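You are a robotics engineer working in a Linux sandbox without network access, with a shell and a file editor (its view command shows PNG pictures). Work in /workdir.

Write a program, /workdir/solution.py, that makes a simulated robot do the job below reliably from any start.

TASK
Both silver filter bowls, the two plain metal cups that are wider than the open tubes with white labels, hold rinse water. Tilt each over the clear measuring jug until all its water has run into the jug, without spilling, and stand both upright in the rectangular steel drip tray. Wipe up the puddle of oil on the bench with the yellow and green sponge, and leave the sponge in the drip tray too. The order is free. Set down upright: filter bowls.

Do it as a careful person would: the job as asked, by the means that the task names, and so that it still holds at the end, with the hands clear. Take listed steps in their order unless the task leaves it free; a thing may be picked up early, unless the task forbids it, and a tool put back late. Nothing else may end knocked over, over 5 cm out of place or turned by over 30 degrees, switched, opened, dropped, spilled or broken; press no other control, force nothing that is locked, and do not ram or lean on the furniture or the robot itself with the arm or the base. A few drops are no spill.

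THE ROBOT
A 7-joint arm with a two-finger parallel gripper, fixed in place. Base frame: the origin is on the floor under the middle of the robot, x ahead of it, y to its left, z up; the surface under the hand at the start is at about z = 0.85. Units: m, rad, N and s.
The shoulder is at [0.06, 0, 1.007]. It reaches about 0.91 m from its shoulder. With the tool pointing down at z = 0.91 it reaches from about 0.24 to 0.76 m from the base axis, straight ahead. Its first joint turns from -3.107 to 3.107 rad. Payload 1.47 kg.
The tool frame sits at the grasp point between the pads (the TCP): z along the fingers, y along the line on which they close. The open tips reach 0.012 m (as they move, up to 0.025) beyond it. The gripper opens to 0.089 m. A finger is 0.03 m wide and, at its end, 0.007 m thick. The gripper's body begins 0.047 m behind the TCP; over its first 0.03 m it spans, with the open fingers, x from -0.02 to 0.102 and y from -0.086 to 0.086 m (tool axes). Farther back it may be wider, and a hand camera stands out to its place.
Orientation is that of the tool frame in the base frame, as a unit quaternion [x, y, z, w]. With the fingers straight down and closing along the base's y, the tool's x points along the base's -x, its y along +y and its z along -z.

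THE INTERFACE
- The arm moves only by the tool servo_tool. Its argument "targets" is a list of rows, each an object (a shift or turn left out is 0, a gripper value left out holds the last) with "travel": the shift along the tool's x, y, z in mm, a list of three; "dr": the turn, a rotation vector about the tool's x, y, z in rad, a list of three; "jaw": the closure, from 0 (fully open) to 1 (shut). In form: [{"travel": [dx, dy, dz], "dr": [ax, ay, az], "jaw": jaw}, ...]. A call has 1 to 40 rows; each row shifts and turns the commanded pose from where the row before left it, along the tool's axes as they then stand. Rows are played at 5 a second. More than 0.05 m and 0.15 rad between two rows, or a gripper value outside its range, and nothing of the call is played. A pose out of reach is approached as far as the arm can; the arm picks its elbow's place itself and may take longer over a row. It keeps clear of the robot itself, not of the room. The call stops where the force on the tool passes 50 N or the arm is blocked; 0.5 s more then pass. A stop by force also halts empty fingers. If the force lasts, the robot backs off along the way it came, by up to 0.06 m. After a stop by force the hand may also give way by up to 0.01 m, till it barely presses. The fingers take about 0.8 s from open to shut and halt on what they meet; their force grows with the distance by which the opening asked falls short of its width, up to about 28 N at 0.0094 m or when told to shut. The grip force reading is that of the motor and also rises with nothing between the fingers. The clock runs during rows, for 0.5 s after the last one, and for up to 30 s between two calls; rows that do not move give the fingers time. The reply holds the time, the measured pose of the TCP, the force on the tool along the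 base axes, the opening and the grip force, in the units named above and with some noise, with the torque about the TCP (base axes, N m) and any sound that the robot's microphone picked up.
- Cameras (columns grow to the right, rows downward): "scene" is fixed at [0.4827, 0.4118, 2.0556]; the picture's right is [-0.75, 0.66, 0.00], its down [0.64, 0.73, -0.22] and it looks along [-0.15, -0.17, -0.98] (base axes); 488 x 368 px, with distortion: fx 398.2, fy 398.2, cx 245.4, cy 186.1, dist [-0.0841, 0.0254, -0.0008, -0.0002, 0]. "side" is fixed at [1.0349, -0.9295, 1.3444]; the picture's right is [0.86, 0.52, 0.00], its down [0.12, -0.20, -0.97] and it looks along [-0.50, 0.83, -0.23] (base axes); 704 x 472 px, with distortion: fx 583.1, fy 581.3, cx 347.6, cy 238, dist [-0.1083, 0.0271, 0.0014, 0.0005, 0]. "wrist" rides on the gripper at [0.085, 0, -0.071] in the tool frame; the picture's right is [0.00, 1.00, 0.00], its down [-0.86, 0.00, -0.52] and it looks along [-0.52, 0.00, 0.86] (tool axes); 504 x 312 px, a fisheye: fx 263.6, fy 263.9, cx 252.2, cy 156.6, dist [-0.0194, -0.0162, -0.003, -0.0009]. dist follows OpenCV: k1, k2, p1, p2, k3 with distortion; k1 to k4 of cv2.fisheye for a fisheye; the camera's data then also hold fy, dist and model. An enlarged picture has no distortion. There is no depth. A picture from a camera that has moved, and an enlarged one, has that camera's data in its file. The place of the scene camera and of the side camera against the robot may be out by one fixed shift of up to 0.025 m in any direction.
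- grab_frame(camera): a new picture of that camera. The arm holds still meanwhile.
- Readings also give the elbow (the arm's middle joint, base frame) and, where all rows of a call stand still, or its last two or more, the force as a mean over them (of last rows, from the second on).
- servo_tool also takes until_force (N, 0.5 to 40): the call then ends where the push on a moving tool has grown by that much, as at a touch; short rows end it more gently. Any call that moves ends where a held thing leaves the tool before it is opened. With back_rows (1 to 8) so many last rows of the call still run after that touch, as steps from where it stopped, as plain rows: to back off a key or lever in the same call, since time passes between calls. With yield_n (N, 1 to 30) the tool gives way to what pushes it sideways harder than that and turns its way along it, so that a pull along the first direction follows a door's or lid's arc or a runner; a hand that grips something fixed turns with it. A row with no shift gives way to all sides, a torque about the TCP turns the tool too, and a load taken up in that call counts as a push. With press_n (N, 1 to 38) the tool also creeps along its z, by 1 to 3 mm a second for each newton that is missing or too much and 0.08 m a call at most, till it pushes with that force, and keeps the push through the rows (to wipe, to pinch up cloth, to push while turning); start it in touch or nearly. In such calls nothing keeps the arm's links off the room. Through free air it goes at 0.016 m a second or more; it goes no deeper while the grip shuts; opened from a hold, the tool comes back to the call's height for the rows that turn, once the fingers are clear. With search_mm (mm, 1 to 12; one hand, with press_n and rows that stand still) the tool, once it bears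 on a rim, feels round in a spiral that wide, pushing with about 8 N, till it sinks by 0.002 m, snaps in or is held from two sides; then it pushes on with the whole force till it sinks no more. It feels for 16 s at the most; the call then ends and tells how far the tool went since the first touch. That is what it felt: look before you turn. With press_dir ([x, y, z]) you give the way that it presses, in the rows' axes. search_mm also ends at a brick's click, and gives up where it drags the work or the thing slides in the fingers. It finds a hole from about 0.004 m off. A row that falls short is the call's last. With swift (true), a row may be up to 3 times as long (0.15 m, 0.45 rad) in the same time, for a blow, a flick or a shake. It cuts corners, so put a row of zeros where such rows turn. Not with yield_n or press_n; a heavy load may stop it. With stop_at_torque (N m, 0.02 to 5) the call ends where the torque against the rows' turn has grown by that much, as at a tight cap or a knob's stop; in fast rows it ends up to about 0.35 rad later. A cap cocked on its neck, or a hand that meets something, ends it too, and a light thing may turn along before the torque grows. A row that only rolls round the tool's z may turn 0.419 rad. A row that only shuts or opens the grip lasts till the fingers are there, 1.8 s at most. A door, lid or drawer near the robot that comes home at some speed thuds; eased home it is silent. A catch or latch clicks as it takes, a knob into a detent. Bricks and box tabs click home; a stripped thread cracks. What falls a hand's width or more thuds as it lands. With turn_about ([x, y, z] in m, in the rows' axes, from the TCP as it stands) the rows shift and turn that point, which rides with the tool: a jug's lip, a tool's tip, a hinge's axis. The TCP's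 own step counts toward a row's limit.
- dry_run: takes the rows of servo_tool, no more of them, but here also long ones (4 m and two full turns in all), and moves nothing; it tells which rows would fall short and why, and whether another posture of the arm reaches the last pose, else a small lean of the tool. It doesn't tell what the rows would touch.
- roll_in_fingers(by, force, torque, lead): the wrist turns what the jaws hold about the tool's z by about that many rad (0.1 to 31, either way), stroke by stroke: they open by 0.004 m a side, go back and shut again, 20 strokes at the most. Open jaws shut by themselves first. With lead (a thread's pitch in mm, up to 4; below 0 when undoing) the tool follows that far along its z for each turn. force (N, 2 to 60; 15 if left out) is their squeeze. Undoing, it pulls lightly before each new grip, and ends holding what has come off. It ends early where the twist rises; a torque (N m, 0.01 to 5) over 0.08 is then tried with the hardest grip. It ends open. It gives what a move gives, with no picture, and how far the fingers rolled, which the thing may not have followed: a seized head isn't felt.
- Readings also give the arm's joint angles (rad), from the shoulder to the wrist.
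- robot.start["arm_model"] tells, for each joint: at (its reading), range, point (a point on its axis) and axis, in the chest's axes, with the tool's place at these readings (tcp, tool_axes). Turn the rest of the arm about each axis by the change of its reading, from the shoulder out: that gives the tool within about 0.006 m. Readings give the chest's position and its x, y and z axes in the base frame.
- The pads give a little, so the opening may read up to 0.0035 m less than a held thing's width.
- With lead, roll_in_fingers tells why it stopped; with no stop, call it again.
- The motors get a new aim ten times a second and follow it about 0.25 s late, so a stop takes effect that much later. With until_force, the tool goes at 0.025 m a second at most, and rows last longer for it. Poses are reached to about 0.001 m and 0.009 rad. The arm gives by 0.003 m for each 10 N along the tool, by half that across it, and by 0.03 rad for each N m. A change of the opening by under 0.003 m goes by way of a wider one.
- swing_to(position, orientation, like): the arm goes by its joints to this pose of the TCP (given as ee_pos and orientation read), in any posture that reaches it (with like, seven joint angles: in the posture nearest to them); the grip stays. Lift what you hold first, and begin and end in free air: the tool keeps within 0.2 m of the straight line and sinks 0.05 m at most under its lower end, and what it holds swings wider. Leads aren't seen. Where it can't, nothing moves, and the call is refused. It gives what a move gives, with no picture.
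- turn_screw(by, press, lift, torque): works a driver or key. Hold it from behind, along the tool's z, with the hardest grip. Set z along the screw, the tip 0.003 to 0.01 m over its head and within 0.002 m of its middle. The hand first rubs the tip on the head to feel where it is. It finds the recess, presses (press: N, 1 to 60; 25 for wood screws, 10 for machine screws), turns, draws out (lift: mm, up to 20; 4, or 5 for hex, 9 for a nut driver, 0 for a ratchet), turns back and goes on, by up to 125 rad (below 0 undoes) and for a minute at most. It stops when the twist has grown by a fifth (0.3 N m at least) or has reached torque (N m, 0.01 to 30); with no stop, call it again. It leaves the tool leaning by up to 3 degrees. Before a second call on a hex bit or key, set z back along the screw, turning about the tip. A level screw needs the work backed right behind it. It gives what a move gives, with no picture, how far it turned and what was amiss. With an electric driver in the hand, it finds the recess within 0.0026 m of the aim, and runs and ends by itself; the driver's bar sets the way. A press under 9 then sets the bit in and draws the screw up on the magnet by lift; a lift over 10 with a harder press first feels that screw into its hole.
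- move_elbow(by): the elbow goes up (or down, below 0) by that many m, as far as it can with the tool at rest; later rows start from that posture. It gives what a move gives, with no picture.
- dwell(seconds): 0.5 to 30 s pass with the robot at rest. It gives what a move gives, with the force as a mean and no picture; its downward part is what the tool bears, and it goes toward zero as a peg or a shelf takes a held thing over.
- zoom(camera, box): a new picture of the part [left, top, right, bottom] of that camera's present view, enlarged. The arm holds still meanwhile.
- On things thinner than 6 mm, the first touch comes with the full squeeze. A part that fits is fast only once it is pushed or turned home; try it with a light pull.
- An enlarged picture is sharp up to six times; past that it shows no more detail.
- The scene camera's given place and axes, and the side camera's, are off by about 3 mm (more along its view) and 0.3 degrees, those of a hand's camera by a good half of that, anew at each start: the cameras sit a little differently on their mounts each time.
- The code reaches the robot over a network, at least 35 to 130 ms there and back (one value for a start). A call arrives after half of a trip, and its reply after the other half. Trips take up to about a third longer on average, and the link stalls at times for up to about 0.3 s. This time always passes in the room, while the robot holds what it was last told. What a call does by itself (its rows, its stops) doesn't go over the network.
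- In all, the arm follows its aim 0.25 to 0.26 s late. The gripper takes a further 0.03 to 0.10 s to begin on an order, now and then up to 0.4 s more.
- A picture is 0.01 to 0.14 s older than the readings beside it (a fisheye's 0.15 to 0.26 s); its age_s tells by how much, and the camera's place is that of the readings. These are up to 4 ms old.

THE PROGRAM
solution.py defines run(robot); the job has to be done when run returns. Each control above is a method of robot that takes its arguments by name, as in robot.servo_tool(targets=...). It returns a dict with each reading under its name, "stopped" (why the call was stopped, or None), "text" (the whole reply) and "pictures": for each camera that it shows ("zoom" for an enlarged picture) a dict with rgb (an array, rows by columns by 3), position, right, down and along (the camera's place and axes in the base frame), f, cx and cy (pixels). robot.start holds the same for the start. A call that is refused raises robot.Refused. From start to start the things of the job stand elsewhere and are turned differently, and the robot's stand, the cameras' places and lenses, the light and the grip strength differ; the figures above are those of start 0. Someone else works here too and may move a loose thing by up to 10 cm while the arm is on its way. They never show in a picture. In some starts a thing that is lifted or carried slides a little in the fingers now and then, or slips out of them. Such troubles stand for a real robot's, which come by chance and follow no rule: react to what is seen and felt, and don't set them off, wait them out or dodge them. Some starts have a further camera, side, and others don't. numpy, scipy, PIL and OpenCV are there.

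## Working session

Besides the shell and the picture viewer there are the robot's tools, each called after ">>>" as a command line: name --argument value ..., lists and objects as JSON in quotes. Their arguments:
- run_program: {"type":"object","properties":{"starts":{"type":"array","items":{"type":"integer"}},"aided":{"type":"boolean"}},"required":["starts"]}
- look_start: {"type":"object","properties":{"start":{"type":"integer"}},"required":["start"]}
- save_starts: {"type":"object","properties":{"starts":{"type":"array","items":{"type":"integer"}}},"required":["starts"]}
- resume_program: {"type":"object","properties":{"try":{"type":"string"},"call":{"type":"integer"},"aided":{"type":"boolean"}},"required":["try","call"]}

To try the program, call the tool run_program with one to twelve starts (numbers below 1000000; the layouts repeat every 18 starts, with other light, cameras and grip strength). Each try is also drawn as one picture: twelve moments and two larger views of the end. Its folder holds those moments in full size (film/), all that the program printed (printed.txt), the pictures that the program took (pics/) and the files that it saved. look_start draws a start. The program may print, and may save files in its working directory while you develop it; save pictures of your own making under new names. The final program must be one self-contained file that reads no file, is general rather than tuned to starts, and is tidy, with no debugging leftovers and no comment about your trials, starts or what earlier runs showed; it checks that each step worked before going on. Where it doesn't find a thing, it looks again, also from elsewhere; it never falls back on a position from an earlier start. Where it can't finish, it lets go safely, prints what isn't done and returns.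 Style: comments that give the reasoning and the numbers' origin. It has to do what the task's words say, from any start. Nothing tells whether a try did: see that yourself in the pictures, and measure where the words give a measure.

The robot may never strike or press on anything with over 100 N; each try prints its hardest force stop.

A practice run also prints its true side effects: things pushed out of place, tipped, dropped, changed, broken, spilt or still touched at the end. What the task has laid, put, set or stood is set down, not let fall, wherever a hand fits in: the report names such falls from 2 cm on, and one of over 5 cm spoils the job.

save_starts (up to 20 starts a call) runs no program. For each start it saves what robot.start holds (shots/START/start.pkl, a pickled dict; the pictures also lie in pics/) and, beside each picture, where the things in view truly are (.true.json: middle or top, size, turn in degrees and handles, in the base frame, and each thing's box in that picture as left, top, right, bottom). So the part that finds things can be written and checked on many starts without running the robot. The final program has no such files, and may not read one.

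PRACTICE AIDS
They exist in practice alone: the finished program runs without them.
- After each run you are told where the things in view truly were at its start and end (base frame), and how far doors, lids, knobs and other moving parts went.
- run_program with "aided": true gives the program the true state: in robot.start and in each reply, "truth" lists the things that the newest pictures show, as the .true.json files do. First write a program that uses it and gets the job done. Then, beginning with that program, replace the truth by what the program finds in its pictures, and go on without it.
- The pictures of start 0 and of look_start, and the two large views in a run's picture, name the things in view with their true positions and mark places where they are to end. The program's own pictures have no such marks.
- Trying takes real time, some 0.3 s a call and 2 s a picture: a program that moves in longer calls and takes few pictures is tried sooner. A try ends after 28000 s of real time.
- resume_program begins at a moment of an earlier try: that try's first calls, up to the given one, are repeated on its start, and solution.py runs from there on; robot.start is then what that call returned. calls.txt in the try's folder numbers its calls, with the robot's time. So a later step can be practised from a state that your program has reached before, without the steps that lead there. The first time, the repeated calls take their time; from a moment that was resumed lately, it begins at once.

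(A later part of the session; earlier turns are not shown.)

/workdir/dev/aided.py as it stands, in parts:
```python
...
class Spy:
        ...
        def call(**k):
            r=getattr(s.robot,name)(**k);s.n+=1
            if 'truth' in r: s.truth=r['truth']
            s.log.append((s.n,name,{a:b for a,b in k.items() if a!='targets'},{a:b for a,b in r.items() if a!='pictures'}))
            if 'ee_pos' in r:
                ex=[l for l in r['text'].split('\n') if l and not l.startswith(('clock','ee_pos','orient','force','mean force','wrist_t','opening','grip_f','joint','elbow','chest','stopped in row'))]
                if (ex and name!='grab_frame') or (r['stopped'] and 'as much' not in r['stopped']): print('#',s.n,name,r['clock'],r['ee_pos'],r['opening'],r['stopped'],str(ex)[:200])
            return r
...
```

View /workdir/dev/m.png

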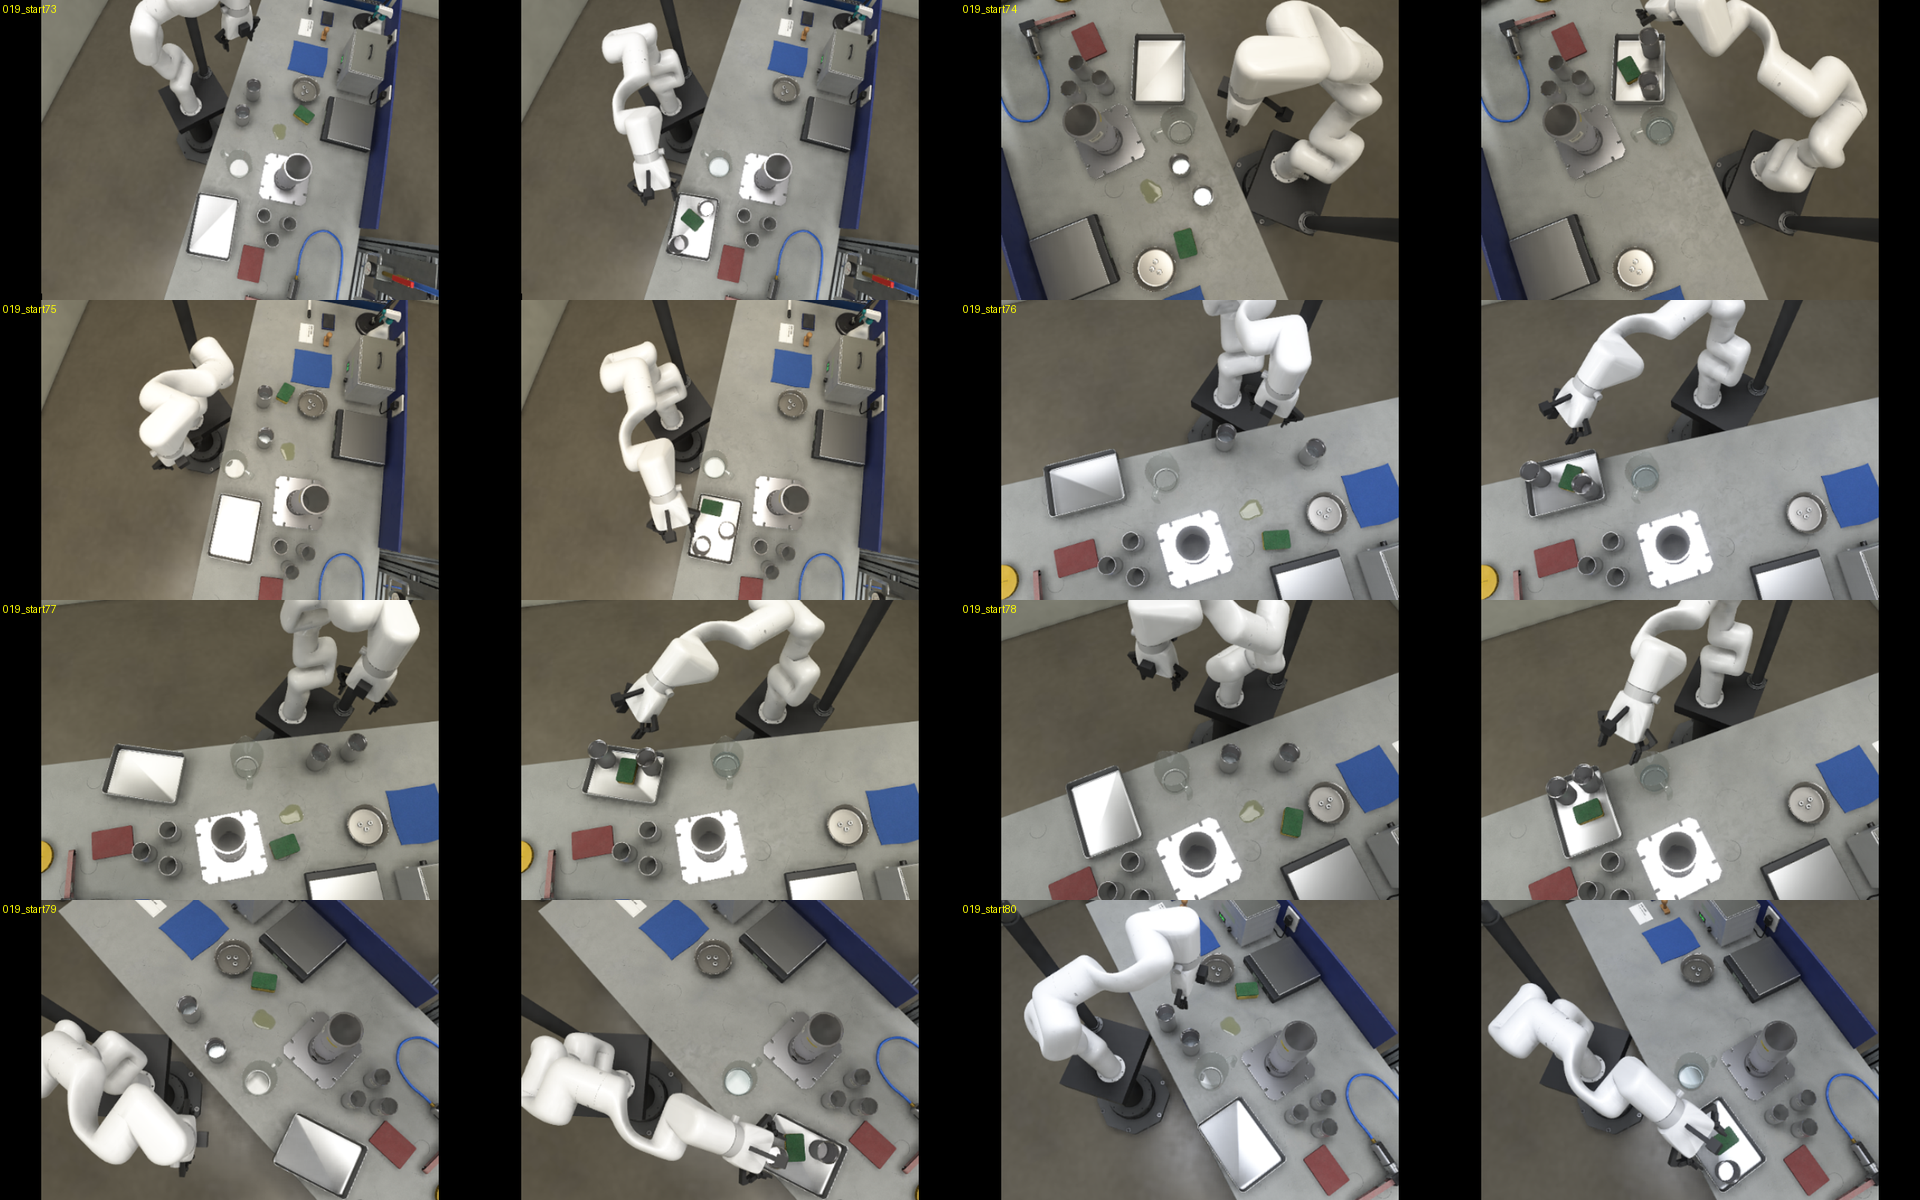

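>>> run_program --starts '[81,82,83,84,85,86,87,88,89]'

```text
start 81: the program ran to its end; ended at 507 s after 334 calls; force stops 0; side effects: none; picture: runs/020_start81/film.png
truly, at the start (base frame, m): filter bowl middle [0.524, 0.182, 0.91], turned -58.0 degrees; measuring jug middle [0.445, 0.077, 0.922], turned -38.0 degrees; drip tray top [0.74, -0.15, 0.854], turned 152.0 degrees; filter bowl middle [0.37, 0.226, 0.91], turned -25.0 degrees; sponge middle [0.59, 0.474, 0.866]
truly, at the end (base frame, m): filter bowl middle [0.79, -0.227, 0.914], turned -11.0 degrees; measuring jug middle [0.445, 0.077, 0.922], turned -38.0 degrees; drip tray top [0.74, -0.15, 0.854], turned 152.0 degrees; filter bowl middle [0.714, -0.083, 0.914], turned -16.0 degrees; sponge middle [0.654, -0.147, 0.87]; drip tray middle [0.74, -0.15, 0.875], turned 152.0 degrees
truly, parts that move: tare key slides from 0 (shut) to 2 (open) mm: -0 at the start, -0 to -0 on the way, -0 at the end; ultrasonic bath timer knob turns from 0 (shut) to 270 (open) degrees: 0 at the start, 0 to 0 on the way, 0 at the end; ultrasonic bath power button slides from 0 (shut) to 2 (open) mm: -0 at the start, -0 to -0 on the way, -0 at the end
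The job is done.

start 82: the program ran to its end; ended at 573 s after 388 calls; force stops 0; side effects: none; picture: runs/020_start82/film.png
truly, at the start (base frame, m): filter bowl middle [0.434, 0.095, 0.91], turned -63.0 degrees; measuring jug middle [0.576, 0.067, 0.922], turned 45.0 degrees; drip tray top [0.735, -0.113, 0.854], turned -45.0 degrees; filter bowl middle [0.414, 0.28, 0.91], turned -5.0 degrees; sponge middle [0.566, 0.434, 0.866]
truly, at the end (base frame, m): filter bowl middle [0.643, -0.086, 0.914], turned 36.0 degrees; measuring jug middle [0.576, 0.067, 0.922], turned 45.0 degrees; drip tray top [0.735, -0.113, 0.854], turned -45.0 degrees; filter bowl middle [0.763, -0.209, 0.914], turned -120.0 degrees; sponge middle [0.761, -0.085, 0.87]; drip tray middle [0.735, -0.113, 0.875], turned -45.0 degrees
truly, parts that move: tare key slides from 0 (shut) to 2 (open) mm: -0 at the start, -0 to -0 on the way, -0 at the end; ultrasonic bath timer knob turns from 0 (shut) to 270 (open) degrees: 0 at the start, 0 to 0 on the way, 0 at the end; ultrasonic bath power button slides from 0 (shut) to 2 (open) mm: -0 at the start, -0 to -0 on the way, -0 at the end
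The job is done.

start 83: the program ran to its end; ended at 507 s after 329 calls; force stops 0; side effects: none; picture: runs/020_start83/film.png
truly, at the start (base frame, m): filter bowl middle [0.257, 0.195, 0.91], turned 116.0 degrees; measuring jug middle [0.5, 0.047, 0.922], turned 45.0 degrees; drip tray top [0.656, -0.133, 0.854], turned -62.0 degrees; filter bowl middle [0.281, 0.376, 0.91], turned 27.0 degrees; sponge middle [0.438, 0.396, 0.866]
truly, at the end (base frame, m): filter bowl middle [0.735, -0.188, 0.914], turned -20.0 degrees; measuring jug middle [0.5, 0.047, 0.922], turned 45.0 degrees; drip tray top [0.656, -0.133, 0.854], turned -62.0 degrees; filter bowl middle [0.628, -0.049, 0.914], turned -73.0 degrees; sponge middle [0.645, -0.136, 0.87]; drip tray middle [0.656, -0.133, 0.875], turned -62.0 degrees
truly, parts that move: tare key slides from 0 (shut) to 2 (open) mm: -0 at the start, -0 to -0 on the way, -0 at the end; ultrasonic bath timer knob turns from 0 (shut) to 270 (open) degrees: 0 at the start, 0 to 0 on the way, 0 at the end; ultrasonic bath power button slides from 0 (shut) to 2 (open) mm: -0 at the start, -0 to -0 on the way, -0 at the end
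The job is done.

start 84: the program ran to its end; ended at 528 s after 339 calls; force stops 0; side effects: none; picture: runs/020_start84/film.png
truly, at the start (base frame, m): filter bowl middle [0.274, 0.313, 0.91], turned 4.0 degrees; measuring jug middle [0.541, 0.102, 0.922], turned 45.0 degrees; drip tray top [0.699, -0.123, 0.854], turned 126.0 degrees; filter bowl middle [0.387, 0.113, 0.91], turned 50.0 degrees; sponge middle [0.324, 0.491, 0.866]
truly, at the end (base frame, m): filter bowl middle [0.615, -0.077, 0.914], turned -147.0 degrees; measuring jug middle [0.541, 0.102, 0.922], turned 45.0 degrees; drip tray top [0.699, -0.123, 0.854], turned 126.0 degrees; filter bowl middle [0.712, -0.214, 0.914], turned 13.0 degrees; sponge middle [0.689, -0.126, 0.87]; drip tray middle [0.699, -0.123, 0.875], turned 126.0 degrees
truly, parts that move: ultrasonic bath power button slides from 0 (shut) to 2 (open) mm: -0 at the start, -0 to -0 on the way, -0 at the end; tare key slides from 0 (shut) to 2 (open) mm: -0 at the start, -0 to -0 on the way, -0 at the end; ultrasonic bath timer knob turns from 0 (shut) to 270 (open) degrees: 0 at the start, 0 to 0 on the way, 0 at the end
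The job is done.

start 85: the program ran to its end; ended at 528 s after 359 calls; force stops 0; side effects: bowl tipped; spilled 93 ml or g; spilled 44 ml, which were soaked up; bowl was dropped, not set down; something was spilt; filter bowl was let fall 6 cm into its place; picture: runs/020_start85/film.png
truly, at the start (base frame, m): filter bowl middle [0.411, 0.238, 0.91], turned -175.0 degrees; measuring jug middle [0.484, 0.041, 0.922], turned -22.0 degrees; drip tray top [0.75, -0.191, 0.854], turned -42.0 degrees; filter bowl middle [0.254, 0.347, 0.91], turned 21.0 degrees; sponge middle [0.474, 0.361, 0.866]
truly, at the end (base frame, m): filter bowl middle [0.801, -0.169, 0.914], turned -19.0 degrees; measuring jug middle [0.484, 0.041, 0.922], turned -22.0 degrees; drip tray top [0.75, -0.191, 0.854], turned -42.0 degrees; filter bowl middle [0.227, 0.417, 0.886], turned 23.0 degrees; sponge middle [0.705, -0.165, 0.87]; nut middle [0.399, 0.509, 0.868], turned -45.0 degrees; nut middle [0.425, 0.482, 0.868], turned -5.0 degrees; nut middle [0.426, 0.51, 0.868], turned -25.0 degrees; steel parts dish middle [0.417, 0.502, 0.871], turned -45.0 degrees; microfibre cloth middle [0.25, 0.644, 0.853], its own corners [[0.101, 0.639, 0.853], [0.249, 0.498, 0.853], [0.392, 0.647, 0.853], [0.244, 0.788, 0.854]], 100% lying open
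truly, parts that move: tare key slides from 0 (shut) to 2 (open) mm: -0 at the start, -0 to -0 on the way, -0 at the end; sander trigger turns from 0 (shut) to 6 (open) degrees: -0 at the start, -0 to -0 on the way, -0 at the end; ultrasonic bath power button slides from 0 (shut) to 2 (open) mm: -0 at the start, -0 to -0 on the way, -0 at the end; ultrasonic bath timer knob turns from 0 (shut) to 270 (open) degrees: 0 at the start, 0 to 0 on the way, 0 at the end
Trouble: a move was stopped: stopped in row 3: the held thing left the tool; the commanded pose is now the measured one
Trouble: the bowl has left the hand
Not done: both bowls emptied and standing in the tray.

start 86: the program ran to its end; ended at 540 s after 357 calls; force stops 0; side effects: none; picture: runs/020_start86/film.png
truly, at the start (base frame, m): filter bowl middle [0.255, 0.262, 0.91], turned 134.0 degrees; measuring jug middle [0.541, 0.102, 0.922], turned 45.0 degrees; drip tray top [0.66, -0.093, 0.854], turned 139.0 degrees; filter bowl middle [0.374, 0.346, 0.91], turned -40.0 degrees; sponge middle [0.571, 0.466, 0.866]
truly, at the end (base frame, m): filter bowl middle [0.757, -0.114, 0.914], turned 25.0 degrees; measuring jug middle [0.541, 0.102, 0.922], turned 45.0 degrees; drip tray top [0.66, -0.093, 0.854], turned 139.0 degrees; filter bowl middle [0.566, -0.072, 0.914], turned -22.0 degrees; sponge middle [0.644, -0.102, 0.87]; drip tray middle [0.66, -0.093, 0.875], turned 139.0 degrees
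truly, parts that move: tare key slides from 0 (shut) to 2 (open) mm: -0 at the start, -0 to -0 on the way, -0 at the end; ultrasonic bath power button slides from 0 (shut) to 2 (open) mm: -0 at the start, -0 to -0 on the way, -0 at the end; ultrasonic bath timer knob turns from 0 (shut) to 270 (open) degrees: 0 at the start, 0 to 0 on the way, 0 at the end
The job is done.

start 87: the program ran to its end; ended at 567 s after 385 calls; force stops 0; side effects: none; picture: runs/020_start87/film.png
truly, at the start (base frame, m): filter bowl middle [0.363, 0.303, 0.91], turned 52.0 degrees; measuring jug middle [0.505, 0.067, 0.922], turned 45.0 degrees; drip tray top [0.663, -0.189, 0.854], turned -44.0 degrees; filter bowl middle [0.291, 0.248, 0.91], turned -47.0 degrees; sponge middle [0.591, 0.393, 0.866]
truly, at the end (base frame, m): filter bowl middle [0.721, -0.177, 0.914], turned -83.0 degrees; measuring jug middle [0.505, 0.067, 0.922], turned 45.0 degrees; drip tray top [0.663, -0.189, 0.854], turned -44.0 degrees; filter bowl middle [0.572, -0.164, 0.914], turned -127.0 degrees; sponge middle [0.695, -0.272, 0.87]; drip tray middle [0.663, -0.189, 0.875], turned -44.0 degrees
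truly, parts that move: tare key slides from 0 (shut) to 2 (open) mm: -0 at the start, -0 to -0 on the way, -0 at the end; ultrasonic bath power button slides from 0 (shut) to 2 (open) mm: -0 at the start, -0 to -0 on the way, -0 at the end; ultrasonic bath timer knob turns from 0 (shut) to 270 (open) degrees: 0 at the start, 0 to 0 on the way, 0 at the end
The job is done.

start 88: the program ran to its end; ended at 551 s after 361 calls; force stops 0; side effects: none; picture: runs/020_start88/film.png
truly, at the start (base frame, m): filter bowl middle [0.4, 0.265, 0.91], turned 141.0 degrees; measuring jug middle [0.444, 0.064, 0.922], turned -136.0 degrees; drip tray top [0.649, -0.076, 0.854], turned -44.0 degrees; filter bowl middle [0.167, 0.363, 0.91], turned -77.0 degrees; sponge middle [0.403, 0.431, 0.866]
truly, at the end (base frame, m): filter bowl middle [0.702, -0.063, 0.914], turned -159.0 degrees; measuring jug middle [0.444, 0.064, 0.922], turned -136.0 degrees; drip tray top [0.649, -0.076, 0.854], turned -44.0 degrees; filter bowl middle [0.553, -0.048, 0.914], turned 143.0 degrees; sponge middle [0.678, -0.158, 0.87]; drip tray middle [0.649, -0.076, 0.875], turned -44.0 degrees
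truly, parts that move: tare key slides from 0 (shut) to 2 (open) mm: -0 at the start, -0 to -0 on the way, -0 at the end; sander trigger turns from 0 (shut) to 6 (open) degrees: -0 at the start, -0 to -0 on the way, -0 at the end; ultrasonic bath timer knob turns from 0 (shut) to 270 (open) degrees: 0 at the start, 0 to 0 on the way, 0 at the end; ultrasonic bath power button slides from 0 (shut) to 2 (open) mm: -0 at the start, -0 to -0 on the way, -0 at the end
The job is done.

start 89: the program ran to its end; ended at 606 s after 440 calls; force stops 0; side effects: bowl tipped; spilled 137 ml or g; bowl was dropped, not set down; something was spilt; filter bowl was let fall 6 cm into its place; picture: runs/020_start89/film.png
truly, at the start (base frame, m): filter bowl middle [0.303, 0.142, 0.91], turned 149.0 degrees; measuring jug middle [0.456, 0.06, 0.922], turned -49.0 degrees; drip tray top [0.674, -0.102, 0.854], turned 134.0 degrees; filter bowl middle [0.159, 0.424, 0.91], turned 152.0 degrees; sponge middle [0.403, 0.431, 0.866]
truly, at the end (base frame, m): filter bowl middle [0.763, -0.135, 0.914], turned -170.0 degrees; measuring jug middle [0.456, 0.06, 0.922], turned -49.0 degrees; drip tray top [0.674, -0.102, 0.854], turned 134.0 degrees; filter bowl middle [0.145, 0.349, 0.886], turned 165.0 degrees; sponge middle [0.661, -0.112, 0.87]; nut middle [0.355, 0.553, 0.868], turned -5.0 degrees; nut middle [0.328, 0.58, 0.868], turned -45.0 degrees; nut middle [0.355, 0.581, 0.868], turned -25.0 degrees; steel parts dish middle [0.346, 0.573, 0.871], turned -45.0 degrees
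truly, parts that move: tare key slides from 0 (shut) to 2 (open) mm: -0 at the start, -0 to -0 on the way, -0 at the end; ultrasonic bath power button slides from 0 (shut) to 2 (open) mm: -0 at the start, -0 to -0 on the way, -0 at the end; ultrasonic bath timer knob turns from 0 (shut) to 270 (open) degrees: 0 at the start, 0 to 0 on the way, 0 at the end; sander trigger turns from 0 (shut) to 6 (open) degrees: -0 at the start, -0 to -0 on the way, -0 at the end
Trouble: the bowl has slid down in the fingers
Trouble: the bowl has left the hand
Not done: both bowls emptied and standing in the tray.
```

```bash
cd /workdir && ls runs/020_start85/pics | grep png | tr '\n' ' ' | tail -c 900; echo; tail -90 runs/020_start85/calls.txt | tr '\n' ';'; echo; ls runs/020_start89/pics | grep png | tr '\n' ' ' | tail -c 1100; echo; tail -170 runs/020_start89/calls.txt | tr '\n' ';'; cat runs/020_start89/pics/$(ls runs/020_start89/pics | grep json | tail -1)
```

```text
png 077_wrist.png 086_wrist.png 090_wrist.png 093_wrist.png 098_wrist.png 102_wrist.png 105_wrist.png 112_wrist.png 116_wrist.png 124_wrist.png 138_wrist.png 142_wrist.png 152_wrist.png 155_wrist.png 162_wrist.png 165_wrist.png 172_wrist.png 175_wrist.png 178_wrist.png 181_wrist.png 188_wrist.png 191_wrist.png 213_wrist.png 219_wrist.png 224_wrist.png 237_wrist.png 240_wrist.png 247_wrist.png 250_wrist.png 254_wrist.png 263_wrist.png 267_wrist.png 273_wrist.png 276_wrist.png 282_wrist.png 285_wrist.png 289_wrist.png 292_wrist.png 298_wrist.png 301_wrist.png 310_wrist.png 313_wrist.png 316_wrist.png 321_wrist.png 324_wrist.png 331_wrist.png 334_wrist.png 337_wrist.png 344_wrist.png 350_wrist.png 353_wrist.png 356_wrist.png 359_wrist.png 365_wrist.png 369_wrist.png 374_wrist.png 377_wrist.png 382_wrist.png 386_wrist.png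 389_wrist.png 392_wrist.png 395_wrist.png 398_wrist.png 401_wrist.png 
270 424.6 s servo_tool;271 425.7 s dwell;272 425.7 s grab_frame;273 430.2 s servo_tool;274 431.3 s dwell;275 431.4 s grab_frame;276 432.8 s servo_tool;277 433.8 s dwell;278 433.9 s grab_frame;279 435.7 s servo_tool;280 436.9 s servo_tool;281 438.0 s dwell;282 438.0 s grab_frame;283 441.0 s servo_tool;284 442.1 s dwell;285 442.2 s grab_frame;286 443.8 s servo_tool;287 445.8 s servo_tool;288 447.5 s servo_tool;289 450.4 s swing_to;290 451.2 s servo_tool;291 452.3 s dwell;292 452.4 s grab_frame;293 454.0 s servo_tool;294 455.0 s dwell;295 455.1 s grab_frame;296 456.7 s servo_tool;297 457.8 s dwell;298 457.9 s grab_frame;299 458.7 s servo_tool;300 459.8 s swing_to;301 460.9 s swing_to;302 462.5 s servo_tool;303 463.5 s dwell;304 463.6 s grab_frame;305 465.0 s servo_tool;306 466.0 s swing_to;307 467.0 s swing_to;308 468.2 s servo_tool;309 469.3 s dwell;310 469.3 s grab_frame;311 470.7 s servo_tool;312 471.8 s dwell;313 471.9 s grab_frame;314 473.9 s servo_tool;315 475.0 s dwell;316 475.1 s grab_frame;317 477.1 s servo_tool;318 478.1 s dwell;319 478.2 s grab_frame;320 479.8 s servo_tool;321 480.9 s swing_to;322 481.9 s swing_to;323 482.9 s servo_tool;324 483.9 s dwell;325 484.0 s grab_frame;326 485.9 s servo_tool;327 487.0 s dwell;328 487.1 s grab_frame;329 498.4 s servo_tool;330 500.2 s swing_to;331 501.0 s servo_tool;332 502.1 s dwell;333 502.2 s grab_frame;334 503.8 s servo_tool;335 504.9 s dwell;336 505.0 s grab_frame;337 506.8 s servo_tool;338 507.8 s swing_to;339 508.9 s swing_to;340 510.0 s dwell;341 510.1 s grab_frame;342 511.9 s servo_tool;343 513.0 s dwell;344 513.0 s grab_frame;345 514.4 s servo_tool;346 515.5 s dwell;347 515.6 s grab_frame;348 517.0 s servo_tool;349 518.1 s dwell;350 518.1 s grab_frame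;351 520.2 s servo_tool;352 521.2 s dwell;353 521.3 s grab_frame;354 523.4 s servo_tool;355 524.5 s dwell;356 524.5 s grab_frame;357 526.4 s servo_tool;358 527.4 s dwell;359 527.5 s grab_frame;
ist.png 096_wrist.png 102_wrist.png 117_wrist.png 120_wrist.png 127_wrist.png 152_wrist.png 156_wrist.png 166_wrist.png 169_wrist.png 175_wrist.png 178_wrist.png 183_wrist.png 186_wrist.png 190_wrist.png 193_wrist.png 200_wrist.png 204_wrist.png 220_wrist.png 223_wrist.png 226_wrist.png 230_wrist.png 232_wrist.png 235_wrist.png 243_wrist.png 246_wrist.png 252_wrist.png 255_wrist.png 261_wrist.png 265_wrist.png 269_wrist.png 272_wrist.png 277_wrist.png 280_wrist.png 292_wrist.png 296_wrist.png 299_wrist.png 303_wrist.png 306_wrist.png 309_wrist.png 312_wrist.png 316_wrist.png 322_wrist.png 332_wrist.png 335_wrist.png 345_wrist.png 348_wrist.png 354_wrist.png 358_wrist.png 364_wrist.png 367_wrist.png 370_wrist.png 373_wrist.png 379_wrist.png 382_wrist.png 391_wrist.png 394_wrist.png 397_wrist.png 401_wrist.png 405_wrist.png 412_wrist.png 415_wrist.png 420_wrist.png 423_wrist.png 430_wrist.png 433_wrist.png 436_wrist.png 439_wrist.png 444_wrist.png 447_wrist.png 453_wrist.png 456_wrist.png 461_wrist.png 464_wrist.png 469_wrist.png 472_wrist.png 475_wrist.png 481_wrist.png 485_wrist.png 
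271 375.9 s servo_tool;272 376.9 s dwell;273 376.9 s grab_frame;274 380.5 s servo_tool;275 381.5 s dwell;276 381.6 s grab_frame;277 385.7 s servo_tool;278 386.8 s dwell;279 386.8 s grab_frame;280 389.3 s servo_tool;281 392.5 s servo_tool;282 396.0 s dwell;283 399.6 s dwell;284 400.6 s dwell;285 400.7 s grab_frame;286 405.9 s servo_tool;287 410.7 s servo_tool;288 411.8 s swing_to;289 412.7 s swing_to;290 414.8 s servo_tool;291 415.8 s swing_to;292 416.8 s swing_to;293 417.8 s dwell;294 417.9 s grab_frame;295 430.1 s servo_tool;296 431.1 s dwell;297 431.2 s grab_frame;298 433.4 s servo_tool;299 435.4 s servo_tool;300 436.4 s servo_tool;301 439.8 s servo_tool;302 441.4 s servo_tool;303 443.6 s swing_to;304 444.3 s servo_tool;305 445.4 s dwell;306 445.4 s grab_frame;307 447.4 s servo_tool;308 448.4 s dwell;309 448.5 s grab_frame;310 449.9 s servo_tool;311 450.9 s swing_to;312 451.8 s swing_to;313 452.8 s servo_tool;314 453.8 s dwell;315 453.9 s grab_frame;316 455.4 s servo_tool;317 456.5 s dwell;318 456.5 s grab_frame;319 457.7 s servo_tool;320 458.8 s swing_to;321 459.8 s swing_to;322 460.7 s servo_tool;323 461.8 s dwell;324 461.8 s grab_frame;325 463.4 s servo_tool;326 464.4 s dwell;327 464.5 s grab_frame;328 466.3 s servo_tool;329 467.3 s dwell;330 467.4 s grab_frame;331 469.1 s servo_tool;332 470.2 s dwell;333 470.2 s grab_frame;334 472.0 s servo_tool;335 472.8 s servo_tool;336 473.8 s swing_to;337 474.8 s swing_to;338 475.8 s dwell;339 475.9 s grab_frame;340 477.8 s servo_tool;341 478.9 s dwell;342 478.9 s grab_frame;343 488.8 s servo_tool;344 490.7 s servo_tool;345 491.7 s swing_to;346 492.6 s swing_to;347 496.8 s servo_tool;348 498.4 s servo_tool;349 499.4 s dwell;350 499.5 s grab_frame;351 504.1 s servo_tool;352 505.1 s dwell;353 505.2 s grab_frame;354 506.6 s servo_tool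;355 507.6 s dwell;356 507.6 s grab_frame;357 509.4 s servo_tool;358 510.6 s servo_tool;359 511.6 s dwell;360 511.7 s grab_frame;361 514.1 s servo_tool;362 515.1 s dwell;363 515.2 s grab_frame;364 516.7 s servo_tool;365 518.7 s servo_tool;366 520.3 s servo_tool;367 523.1 s swing_to;368 523.9 s servo_tool;369 524.9 s dwell;370 525.0 s grab_frame;371 526.5 s servo_tool;372 527.6 s dwell;373 527.6 s grab_frame;374 530.0 s servo_tool;375 531.8 s swing_to;376 532.8 s swing_to;377 533.8 s dwell;378 533.9 s grab_frame;379 536.4 s servo_tool;380 537.5 s dwell;381 537.5 s grab_frame;382 538.7 s servo_tool;383 539.7 s swing_to;384 540.6 s swing_to;385 542.0 s servo_tool;386 543.0 s dwell;387 543.1 s grab_frame;388 544.6 s servo_tool;389 545.6 s dwell;390 545.7 s grab_frame;391 548.4 s servo_tool;392 549.4 s dwell;393 549.5 s grab_frame;394 551.5 s servo_tool;395 552.5 s dwell;396 552.5 s grab_frame;397 554.5 s servo_tool;398 556.2 s swing_to;399 557.2 s swing_to;400 558.2 s dwell;401 558.3 s grab_frame;402 560.1 s servo_tool;403 561.1 s dwell;404 561.1 s grab_frame;405 571.5 s servo_tool;406 573.2 s swing_to;407 574.0 s servo_tool;408 575.0 s dwell;409 575.1 s grab_frame;410 576.7 s servo_tool;411 577.7 s dwell;412 577.8 s grab_frame;413 579.5 s servo_tool;414 580.6 s swing_to;415 581.6 s swing_to;416 582.7 s dwell;417 582.7 s grab_frame;418 584.5 s servo_tool;419 585.5 s dwell;420 585.6 s grab_frame;421 587.0 s servo_tool;422 587.9 s swing_to;423 588.9 s swing_to;424 589.9 s dwell;425 590.0 s grab_frame;426 592.1 s servo_tool;427 593.1 s dwell;428 593.2 s grab_frame;429 595.2 s servo_tool;430 596.2 s dwell;431 596.3 s grab_frame;432 598.2 s servo_tool;433 599.2 s swing_to;434 600.1 s swing_to;435 601.5 s servo_tool;436 602.5 s dwell;437 602.6 s grab_frame;438 604.7 s servo_tool;439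 605.8 s dwell;440 605.8 s grab_frame;{"position": [0.2502, 0.462, 1.3523], "right": [0.9242, -0.382, 0.0014], "down": [-0.3607, -0.8739, -0.326], "along": [0.1258, 0.3008, -0.9454], "f": 263.6, "cx": 252.2, "cy": 156.6, "fy": 263.9, "dist": [-0.0194, -0.0162, -0.003, -0.0009], "model": "fisheye", "age_s": 0.168}
```

View /workdir/runs/020_start85/film.png

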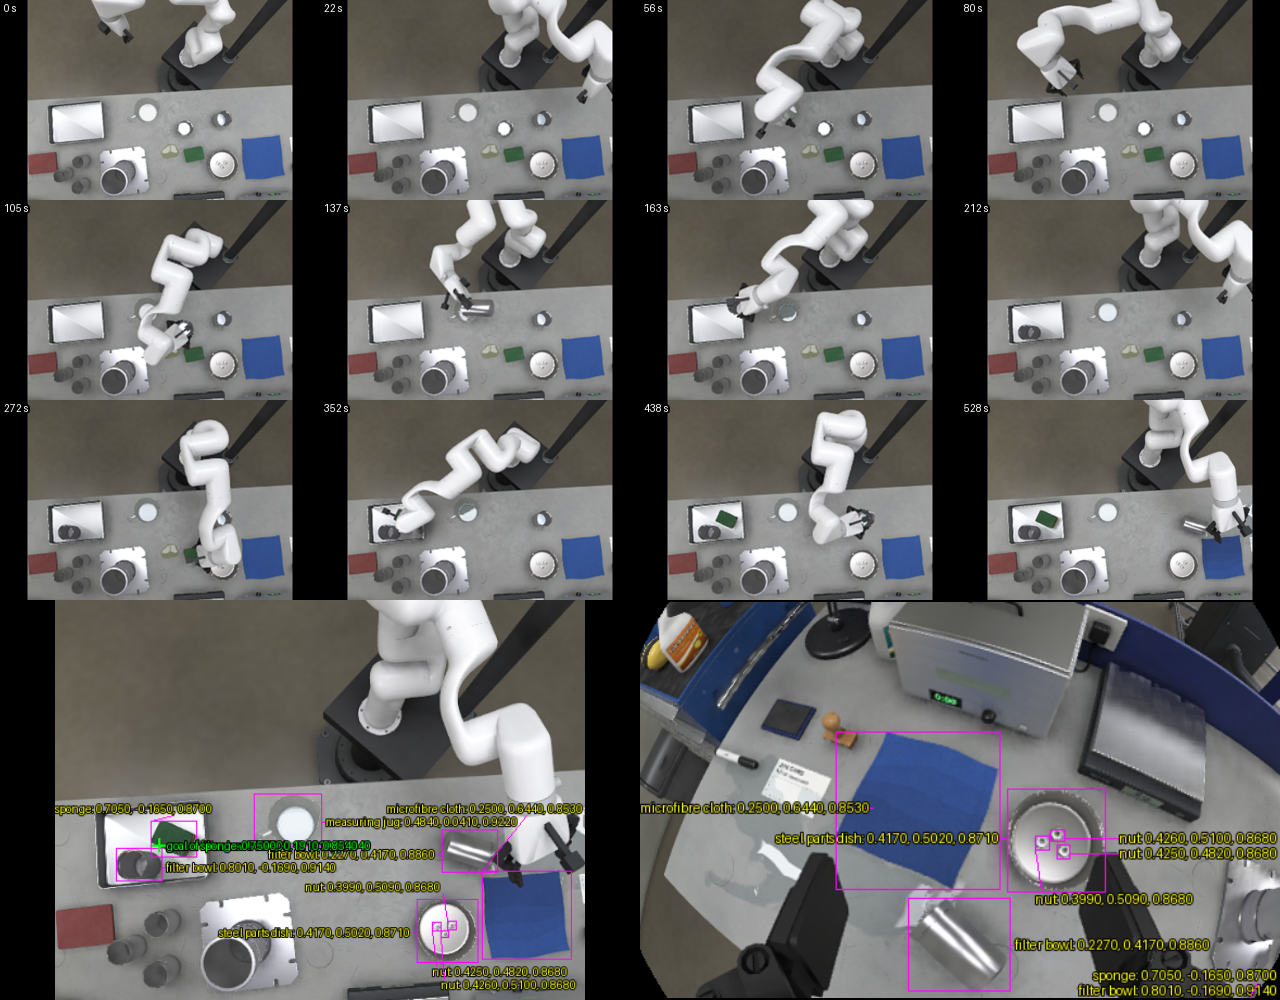

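```bash
cd /workdir && cat > dev/wm.py <<'EOF'
"""Montage of a try's wrist pictures: wm.py run cols call..  (call numbers from calls.txt)"""
import sys,glob,json
from PIL import Image, ImageDraw
def load(run):
    calls=[l.split() for l in open(f'/workdir/runs/{run}/calls.txt')]
    grabs=[(int(c[0]),float(c[1])) for c in calls if c[-1]=='grab_frame']
    pics=sorted(glob.glob(f'/workdir/runs/{run}/pics/*_wrist.png'))
    pics=pics[len(pics)-len(grabs):]
    return {g[0]:(p,g[1]) for g,p in zip(grabs,pics)}
if __name__=='__main__':
    cols=int(sys.argv[1]);tiles=[]
    for a in sys.argv[2:]:
        if '_' in a: run=a;d=load(run);continue
        p,t=d[int(a)];im=Image.open(p).convert('RGB');j=json.load(open(p[:-3]+'json'))
        ImageDraw.Draw(im).text((30,3),f'{run} call {a} {t}s camz {j["position"][2]}',fill=(255,255,0));tiles.append(im)
    w=max(t.size[0] for t in tiles);h=max(t.size[1] for t in tiles)
    m=Image.new('RGB',(w*cols,h*-(-len(tiles)//cols)))
    for k,t in enumerate(tiles): m.paste(t,(w*(k%cols),h*(k//cols)))
    m.save('/workdir/dev/m.png');print(m.size)
EOF
python dev/wm.py 4 020_start85 275 278 282 285 020_start89 353 356 360 363
```

```text
(2016, 624)
```

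View /workdir/dev/m.png

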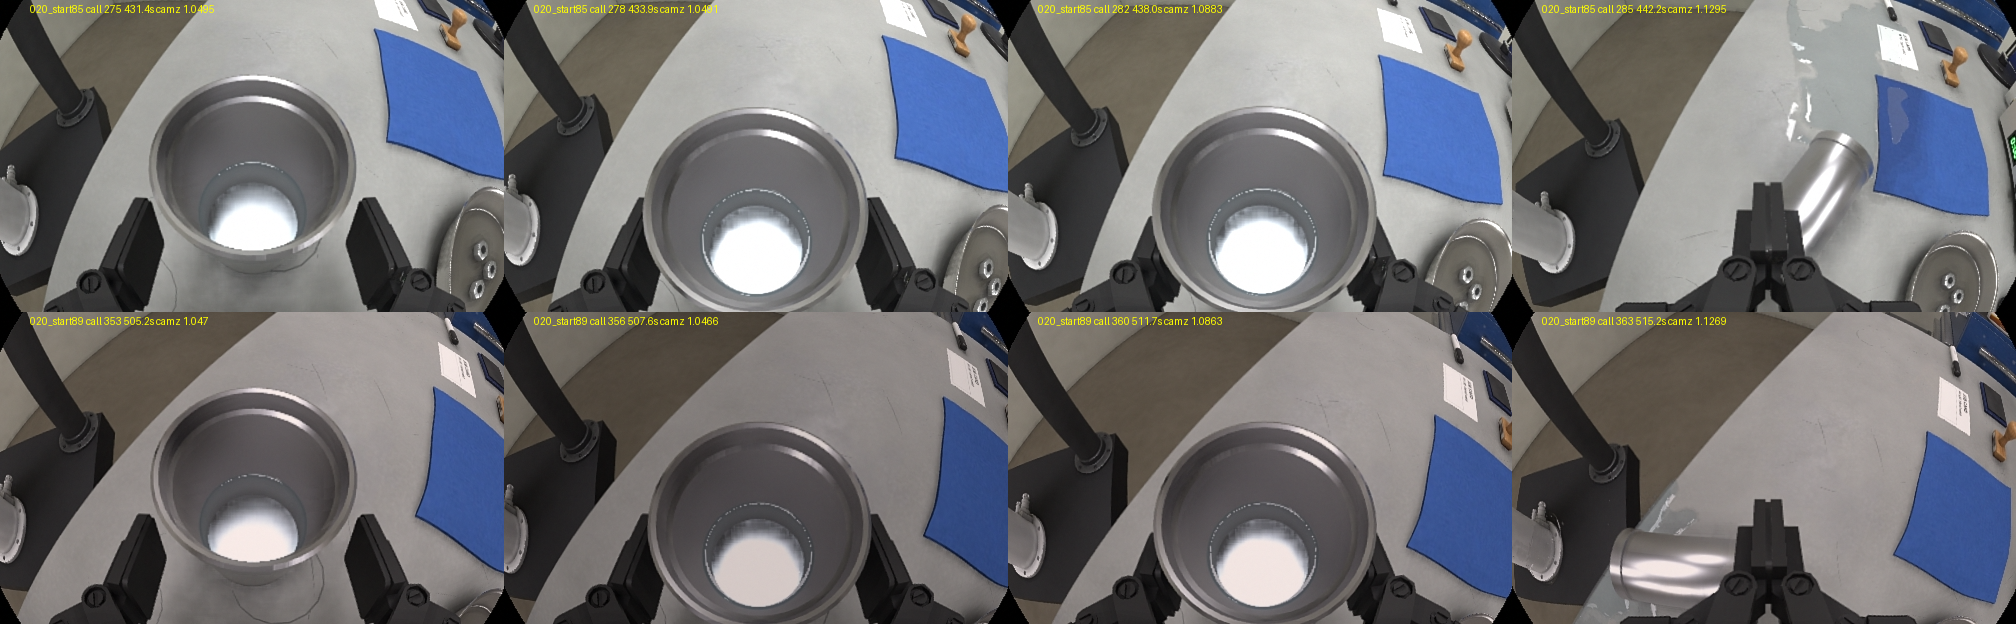

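```bash
cd /workdir && cat dev/aided.py; cat dev/lg.py; ls runs; ls runs/017_start58 runs/018_start66; grep -n -i -B6 -A8 "slid\|left the" runs/017_start58/out.txt runs/018_start66/out.txt | cut -c1-220
```

```text
# ======== development only: records, compares with the truth, never uses it
import pickle,sys,time,traceback
NAMES={'filter bowl':'bowl','measuring jug':'jug','drip tray':'tray','sponge':'sponge','filter housing':'housing','metal sleeve':'tube','steel parts dish':'dish'}
FAULTS={}
def from_truth(t):
    k=NAMES.get(t['name'])
    if not k: return None
    xy=np.array(t.get('centre',t.get('top'))[:2]);yaw=None
    if k in('jug','tray'): yaw=rad(t['yaw'])
    if k=='jug': xy=xy-0.012*heading(yaw)
    if k=='sponge':
        if 'corners' not in t: return None
        c=np.array(t['corners'])[:,:2];e=max([c[1]-c[0],c[2]-c[1]],key=np.linalg.norm);yaw=np.arctan2(e[1],e[0])
    return Thing(k,xy,yaw)
class Spy:
    def __init__(s,robot): s.robot=robot;s.start=robot.start;s.Refused=robot.Refused;s.truth=[];s.n=0;s.log=[]
    def __getattr__(s,name):
        def call(**k):
            r=getattr(s.robot,name)(**k);s.n+=1
            if 'truth' in r: s.truth=r['truth']
            s.log.append((s.n,name,{a:b for a,b in k.items() if a!='targets'},{a:b for a,b in r.items() if a!='pictures'}))
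            if 'ee_pos' in r:
                ex=[l for l in r['text'].split('\n') if l and not l.startswith(('clock','ee_pos','orient','force','mean force','wrist_t','opening','grip_f','joint','elbow','chest','stopped in row'))]
                if (ex and name!='grab_frame') or (r['stopped'] and 'as much' not in r['stopped']): print('#',s.n,name,r['clock'],r['ee_pos'],r['opening'],r['stopped'],str(ex)[:200])
            return r
        return call
_fit=fit_bowl;LASTFIT=[0]
def fit_bowl(*a):
    r=_fit(*a);LASTFIT[0]=r[2];return r
class Watched(Job):
    def __init__(s,robot):
        super().__init__(Spy(robot));s.rec=[];s.surveys=0
    def view(s):
        v=super().view()
        tag='/'.join(sys._getframe(k).f_code.co_name for k in (4,3,2,1))
        s.rec.append(dict(tag=tag,pic=v.picture,free=v.free,truth=s.robot.truth,reading={k:x for k,x in s.hand.reading.items() if k not in('pictures','truth')},n=s.robot.n,hold=s.hold and dict(vars(s.hold)),pose=s.hand.pose.copy(),things=[(t.kind,t.xy,t.yaw) for t in s.things]));return v
    def err(s,t,recs):
        c=[o for r in recs for o in map(from_truth,r['truth']) if o and o.kind==t.kind]
        if not c: return ''
        o=min(c,key=lambda o:distance(o,t));e=f'/e{1000*distance(o,t):.0f}'
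        if o.yaw is not None and t.yaw is not None: e+=f'/a{np.degrees(wrap(o.yaw-t.yaw,np.pi*(1+(t.kind=="jug")))):.0f}'
        return e
    def survey(s):
        k=len(s.rec);super().survey();s.surveys+=1
        print('survey',s.robot.n,len(s.rec)-k,' '.join(f"{t.kind[:3]}{t.score:.2f}{s.err(t,s.rec[k:])}" for t in s.things if t.kind!='tube'),'tubes',len(s.all('tube')),'oil',len(s.oil))
    def confirm(s,thing,matches,within):
        if matches: print(' confirm',s.robot.n,thing.kind,f'{matches[0].score:.2f} shift {1000*distance(thing,matches[0]):.0f}{s.err(matches[0],s.rec[-1:])}')
        super().confirm(thing,matches,within)
    def check_hold(s,for_use=True):
        h=s.hold
        try: return super().check_hold(for_use)
        finally:
            p,R=s.hand.measured();o=f' hold {s.robot.n} {sys._getframe(1).f_code.co_name} o{s.hand.opening} g{s.hand.reading["grip_force"]}'
            if h.kind=='bowl':
                o+=f' fit{LASTFIT[0]:.2f} rim{1000*h.rim@h.up:.0f} dip{np.degrees(h.dip):.0f}'
                t=min([t for t in s.robot.truth if t['name']=='filter bowl'],key=lambda t:np.linalg.norm(np.array(t['centre'])-p),default=None)
                if t: o+=f" e{np.r_[(R.T@(t['centre']-p)-(h.rim-0.06*h.up))*1000,t['tilt']-np.degrees(np.arccos(np.clip((R@h.up)[2],-1,1)))].round().astype(int)}"
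            print(o)
    def look_for_oil(s,views):
        super().look_for_oil(views)
        if s.hold: print(' oil left',len(s.oil))
    def choose(s,costs,purpose):
        i=super().choose(costs,purpose)
        if purpose!='look': print(purpose,s.robot.n,f'{costs[i]:.1f}/{np.isfinite(costs).sum()}')
        return i
def run(robot):
    real=sys.stdout;sys.stdout=open('out.txt','w',buffering=1)
    j=globals().get('Faulty',Watched)(robot)
    try:
        j.work();j.let_go();u=j.undone();print('END',u,j.hand.reading['clock']);print(u or 'done',file=real)
    finally: pickle.dump(j.rec,open('rec.pkl','wb'));pickle.dump(j.robot.log,open('log.pkl','wb'))
import sys,pickle,numpy as np
d,a,b=sys.argv[1],int(sys.argv[2]),int(sys.argv[3])
names=sys.argv[4].split(',') if len(sys.argv)>4 else ['jug']
L=pickle.load(open(f'/workdir/runs/{d}/log.pkl','rb'))
for n,name,k,r in L:
    if a<=n<=b:
        s=f"{n} {name[:5]} t={r.get('clock')} p={r.get('ee_pos')} F={r.get('mean force',r.get('force'))} o={r.get('opening')} {r.get('stopped') or ''}"
        if name=='grab_frame':
            s=f"{n} grab "+' | '.join(f"{t['name'][-4:]} {np.round(t.get('centre',t.get('top')),3).tolist()} y{t.get('yaw')} t{t.get('tilt')}" for t in r.get('truth',[]) if any(x in t['name'] for x in names))
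        print(s[:230])
002_start0
003_start8
004_start7
005_start7
006_start7
007_start7
008_start18
008_start19
008_start20
008_start21
008_start22
008_start23
008_start24
008_start25
008_start26
009_start27
009_start28
009_start29
009_start30
009_start31
009_start32
009_start33
009_start34
009_start35
010_start36
010_start37
010_start38
010_start39
010_start40
010_start41
010_start42
010_start43
010_start44
011_start0
012_start0
013_start0
014_start45
014_start48
015_start45
015_start46
015_start47
015_start49
015_start50
015_start51
015_start52
015_start53
016_start52
016_start53
016_start54
016_start55
016_start56
016_start57
017_start58
017_start59
017_start60
018_start61
018_start62
018_start63
018_start64
018_start65
018_start66
018_start67
018_start68
019_start72
019_start73
019_start74
019_start75
019_start76
019_start77
019_start78
019_start79
019_start80
020_start81
020_start82
020_start83
020_start84
020_start85
020_start86
020_start87
020_start88
020_start89
runs/017_start58:
calls.txt
film
film.png
log.pkl
out.txt
pics
printed.txt
rec.pkl
solution.py

runs/018_start66:
calls.txt
film
film.png
log.pkl
out.txt
pics
printed.txt
rec.pkl
solution.py
runs/017_start58/out.txt-27-survey 252 10 tra0.80/e6/a0 hou0.70/e5 dis0.72/e3 bow0.62/e4 bow0.56/e2 jug0.63/e5/a-1 spo0.88/e8/a-1 tubes 3 oil 0
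runs/017_start58/out.txt-28-take a bowl 252 2.4/36
runs/017_start58/out.txt-29- confirm 260 bowl 0.75 shift 8/e4
runs/017_start58/out.txt-30- confirm 263 bowl 1.08 shift 3/e3
runs/017_start58/out.txt-31- confirm 266 bowl 0.89 shift 1/e2
runs/017_start58/out.txt-32- hold 270 take_bowl o0.0736 g23.4 fit0.96 rim-22 dip30 e[ 2  1 -3  0]
runs/017_start58/out.txt:33:Trouble: the bowl has slid down in the fingers
runs/017_start58/out.txt-34- hold 272 recover o0.0736 g23.9 fit0.95 rim-21 dip28 e[ 2  1 -1 -3]
runs/017_start58/out.txt-35- hold 274 touch_down o0.0736 g23.9 fit0.98 rim-22 dip30 e[ 2  1 -3  0]
runs/017_start58/out.txt-36-survey 318 10 tra0.85/e6/a0 hou0.72/e4 dis0.72/e4 bow0.62/e3 bow0.58/e2 jug0.66/e5/a-1 spo0.90/e7/a0 tubes 3 oil 0
runs/017_start58/out.txt-37-take a bowl 318 2.4/34
runs/017_start58/out.txt-38- confirm 331 bowl 0.83 shift 4/e3
runs/017_start58/out.txt-39- confirm 334 bowl 0.98 shift 1/e2
runs/017_start58/out.txt-40- confirm 337 bowl 1.11 shift 0/e2
runs/017_start58/out.txt-41- hold 341 take_bowl o0.0716 g23.8 fit0.89 rim27 dip28 e[ 3  0 -3 -1]
--
runs/018_start66/out.txt-1-survey 59 13 tra0.95/e1/a-1 hou0.95/e1 dis0.62/e1 bow0.66/e3 bow0.64/e3 jug0.70/e3/a0 spo0.94/e1/a-0 tubes 3 oil 1112
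runs/018_start66/out.txt-2-take the sponge 59 4.7/45
runs/018_start66/out.txt-3- confirm 67 sponge 0.93 shift 1/e1/a0
runs/018_start66/out.txt-4-FAULT dropsponge
runs/018_start66/out.txt-5- hold 76 take_sponge o0.0736 g0.1
runs/018_start66/out.txt:6:Trouble: the sponge has left the hand
runs/018_start66/out.txt-7-survey 115 10 tra0.97/e1/a0 hou0.92/e1 dis0.64/e5 bow0.66/e3 bow0.63/e4 jug0.68/e3/a0 spo0.96/e1/a-0 tubes 3 oil 1123
runs/018_start66/out.txt-8-take the sponge 115 3.1/111
runs/018_start66/out.txt-9- confirm 123 sponge 0.93 shift 1/e2/a1
runs/018_start66/out.txt-10- hold 128 take_sponge o0.0476 g4.6
runs/018_start66/out.txt-11-wipe 128 -0.6/90
runs/018_start66/out.txt-12- hold 132 touch_down o0.0476 g4.4
runs/018_start66/out.txt-13- hold 144 wipe o0.0467 g4.6
runs/018_start66/out.txt-14- oil left 0
--
runs/018_start66/out.txt-18-survey 208 10 tra0.97/e1/a0 hou0.95/e1 dis0.64/e7 bow0.68/e3 bow0.63/e4 jug0.70/e3/a0 spo1.00/e2/a-0 tubes 3 oil 0
runs/018_start66/out.txt-19-take a bowl 208 2.9/15
runs/018_start66/out.txt-20- confirm 219 bowl 0.91 shift 4/e1
runs/018_start66/out.txt-21- confirm 222 bowl 1.10 shift 1/e2
runs/018_start66/out.txt-22- confirm 225 bowl 1.27 shift 0/e2
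runs/018_start66/out.txt-23- hold 229 take_bowl o0.0701 g26.7 fit0.97 rim-22 dip30 e[ 0  0 -1  1]
runs/018_start66/out.txt:24:Trouble: the bowl has slid down in the fingers
runs/018_start66/out.txt-25- hold 231 recover o0.0701 g27.3 fit1.02 rim-22 dip30 e[-1  0 -2  1]
runs/018_start66/out.txt-26- hold 233 touch_down o0.0701 g27.0 fit1.02 rim-22 dip30 e[ 0  0 -1  1]
runs/018_start66/out.txt-27-survey 277 10 tra0.96/e1/a0 hou0.94/e1 dis0.65/e7 bow0.68/e4 bow0.65/e2 jug0.74/e3/a0 spo0.99/e3/a-1 tubes 3 oil 0
runs/018_start66/out.txt-28-take a bowl 277 2.9/16
runs/018_start66/out.txt-29- confirm 288 bowl 0.85 shift 2/e2
runs/018_start66/out.txt-30- confirm 291 bowl 1.02 shift 2/e1
runs/018_start66/out.txt-31- confirm 294 bowl 1.13 shift 1/e1
runs/018_start66/out.txt-32- hold 298 take_bowl o0.0729 g27.6 fit1.23 rim30 dip30 e[ 0  0 -1  0]
```

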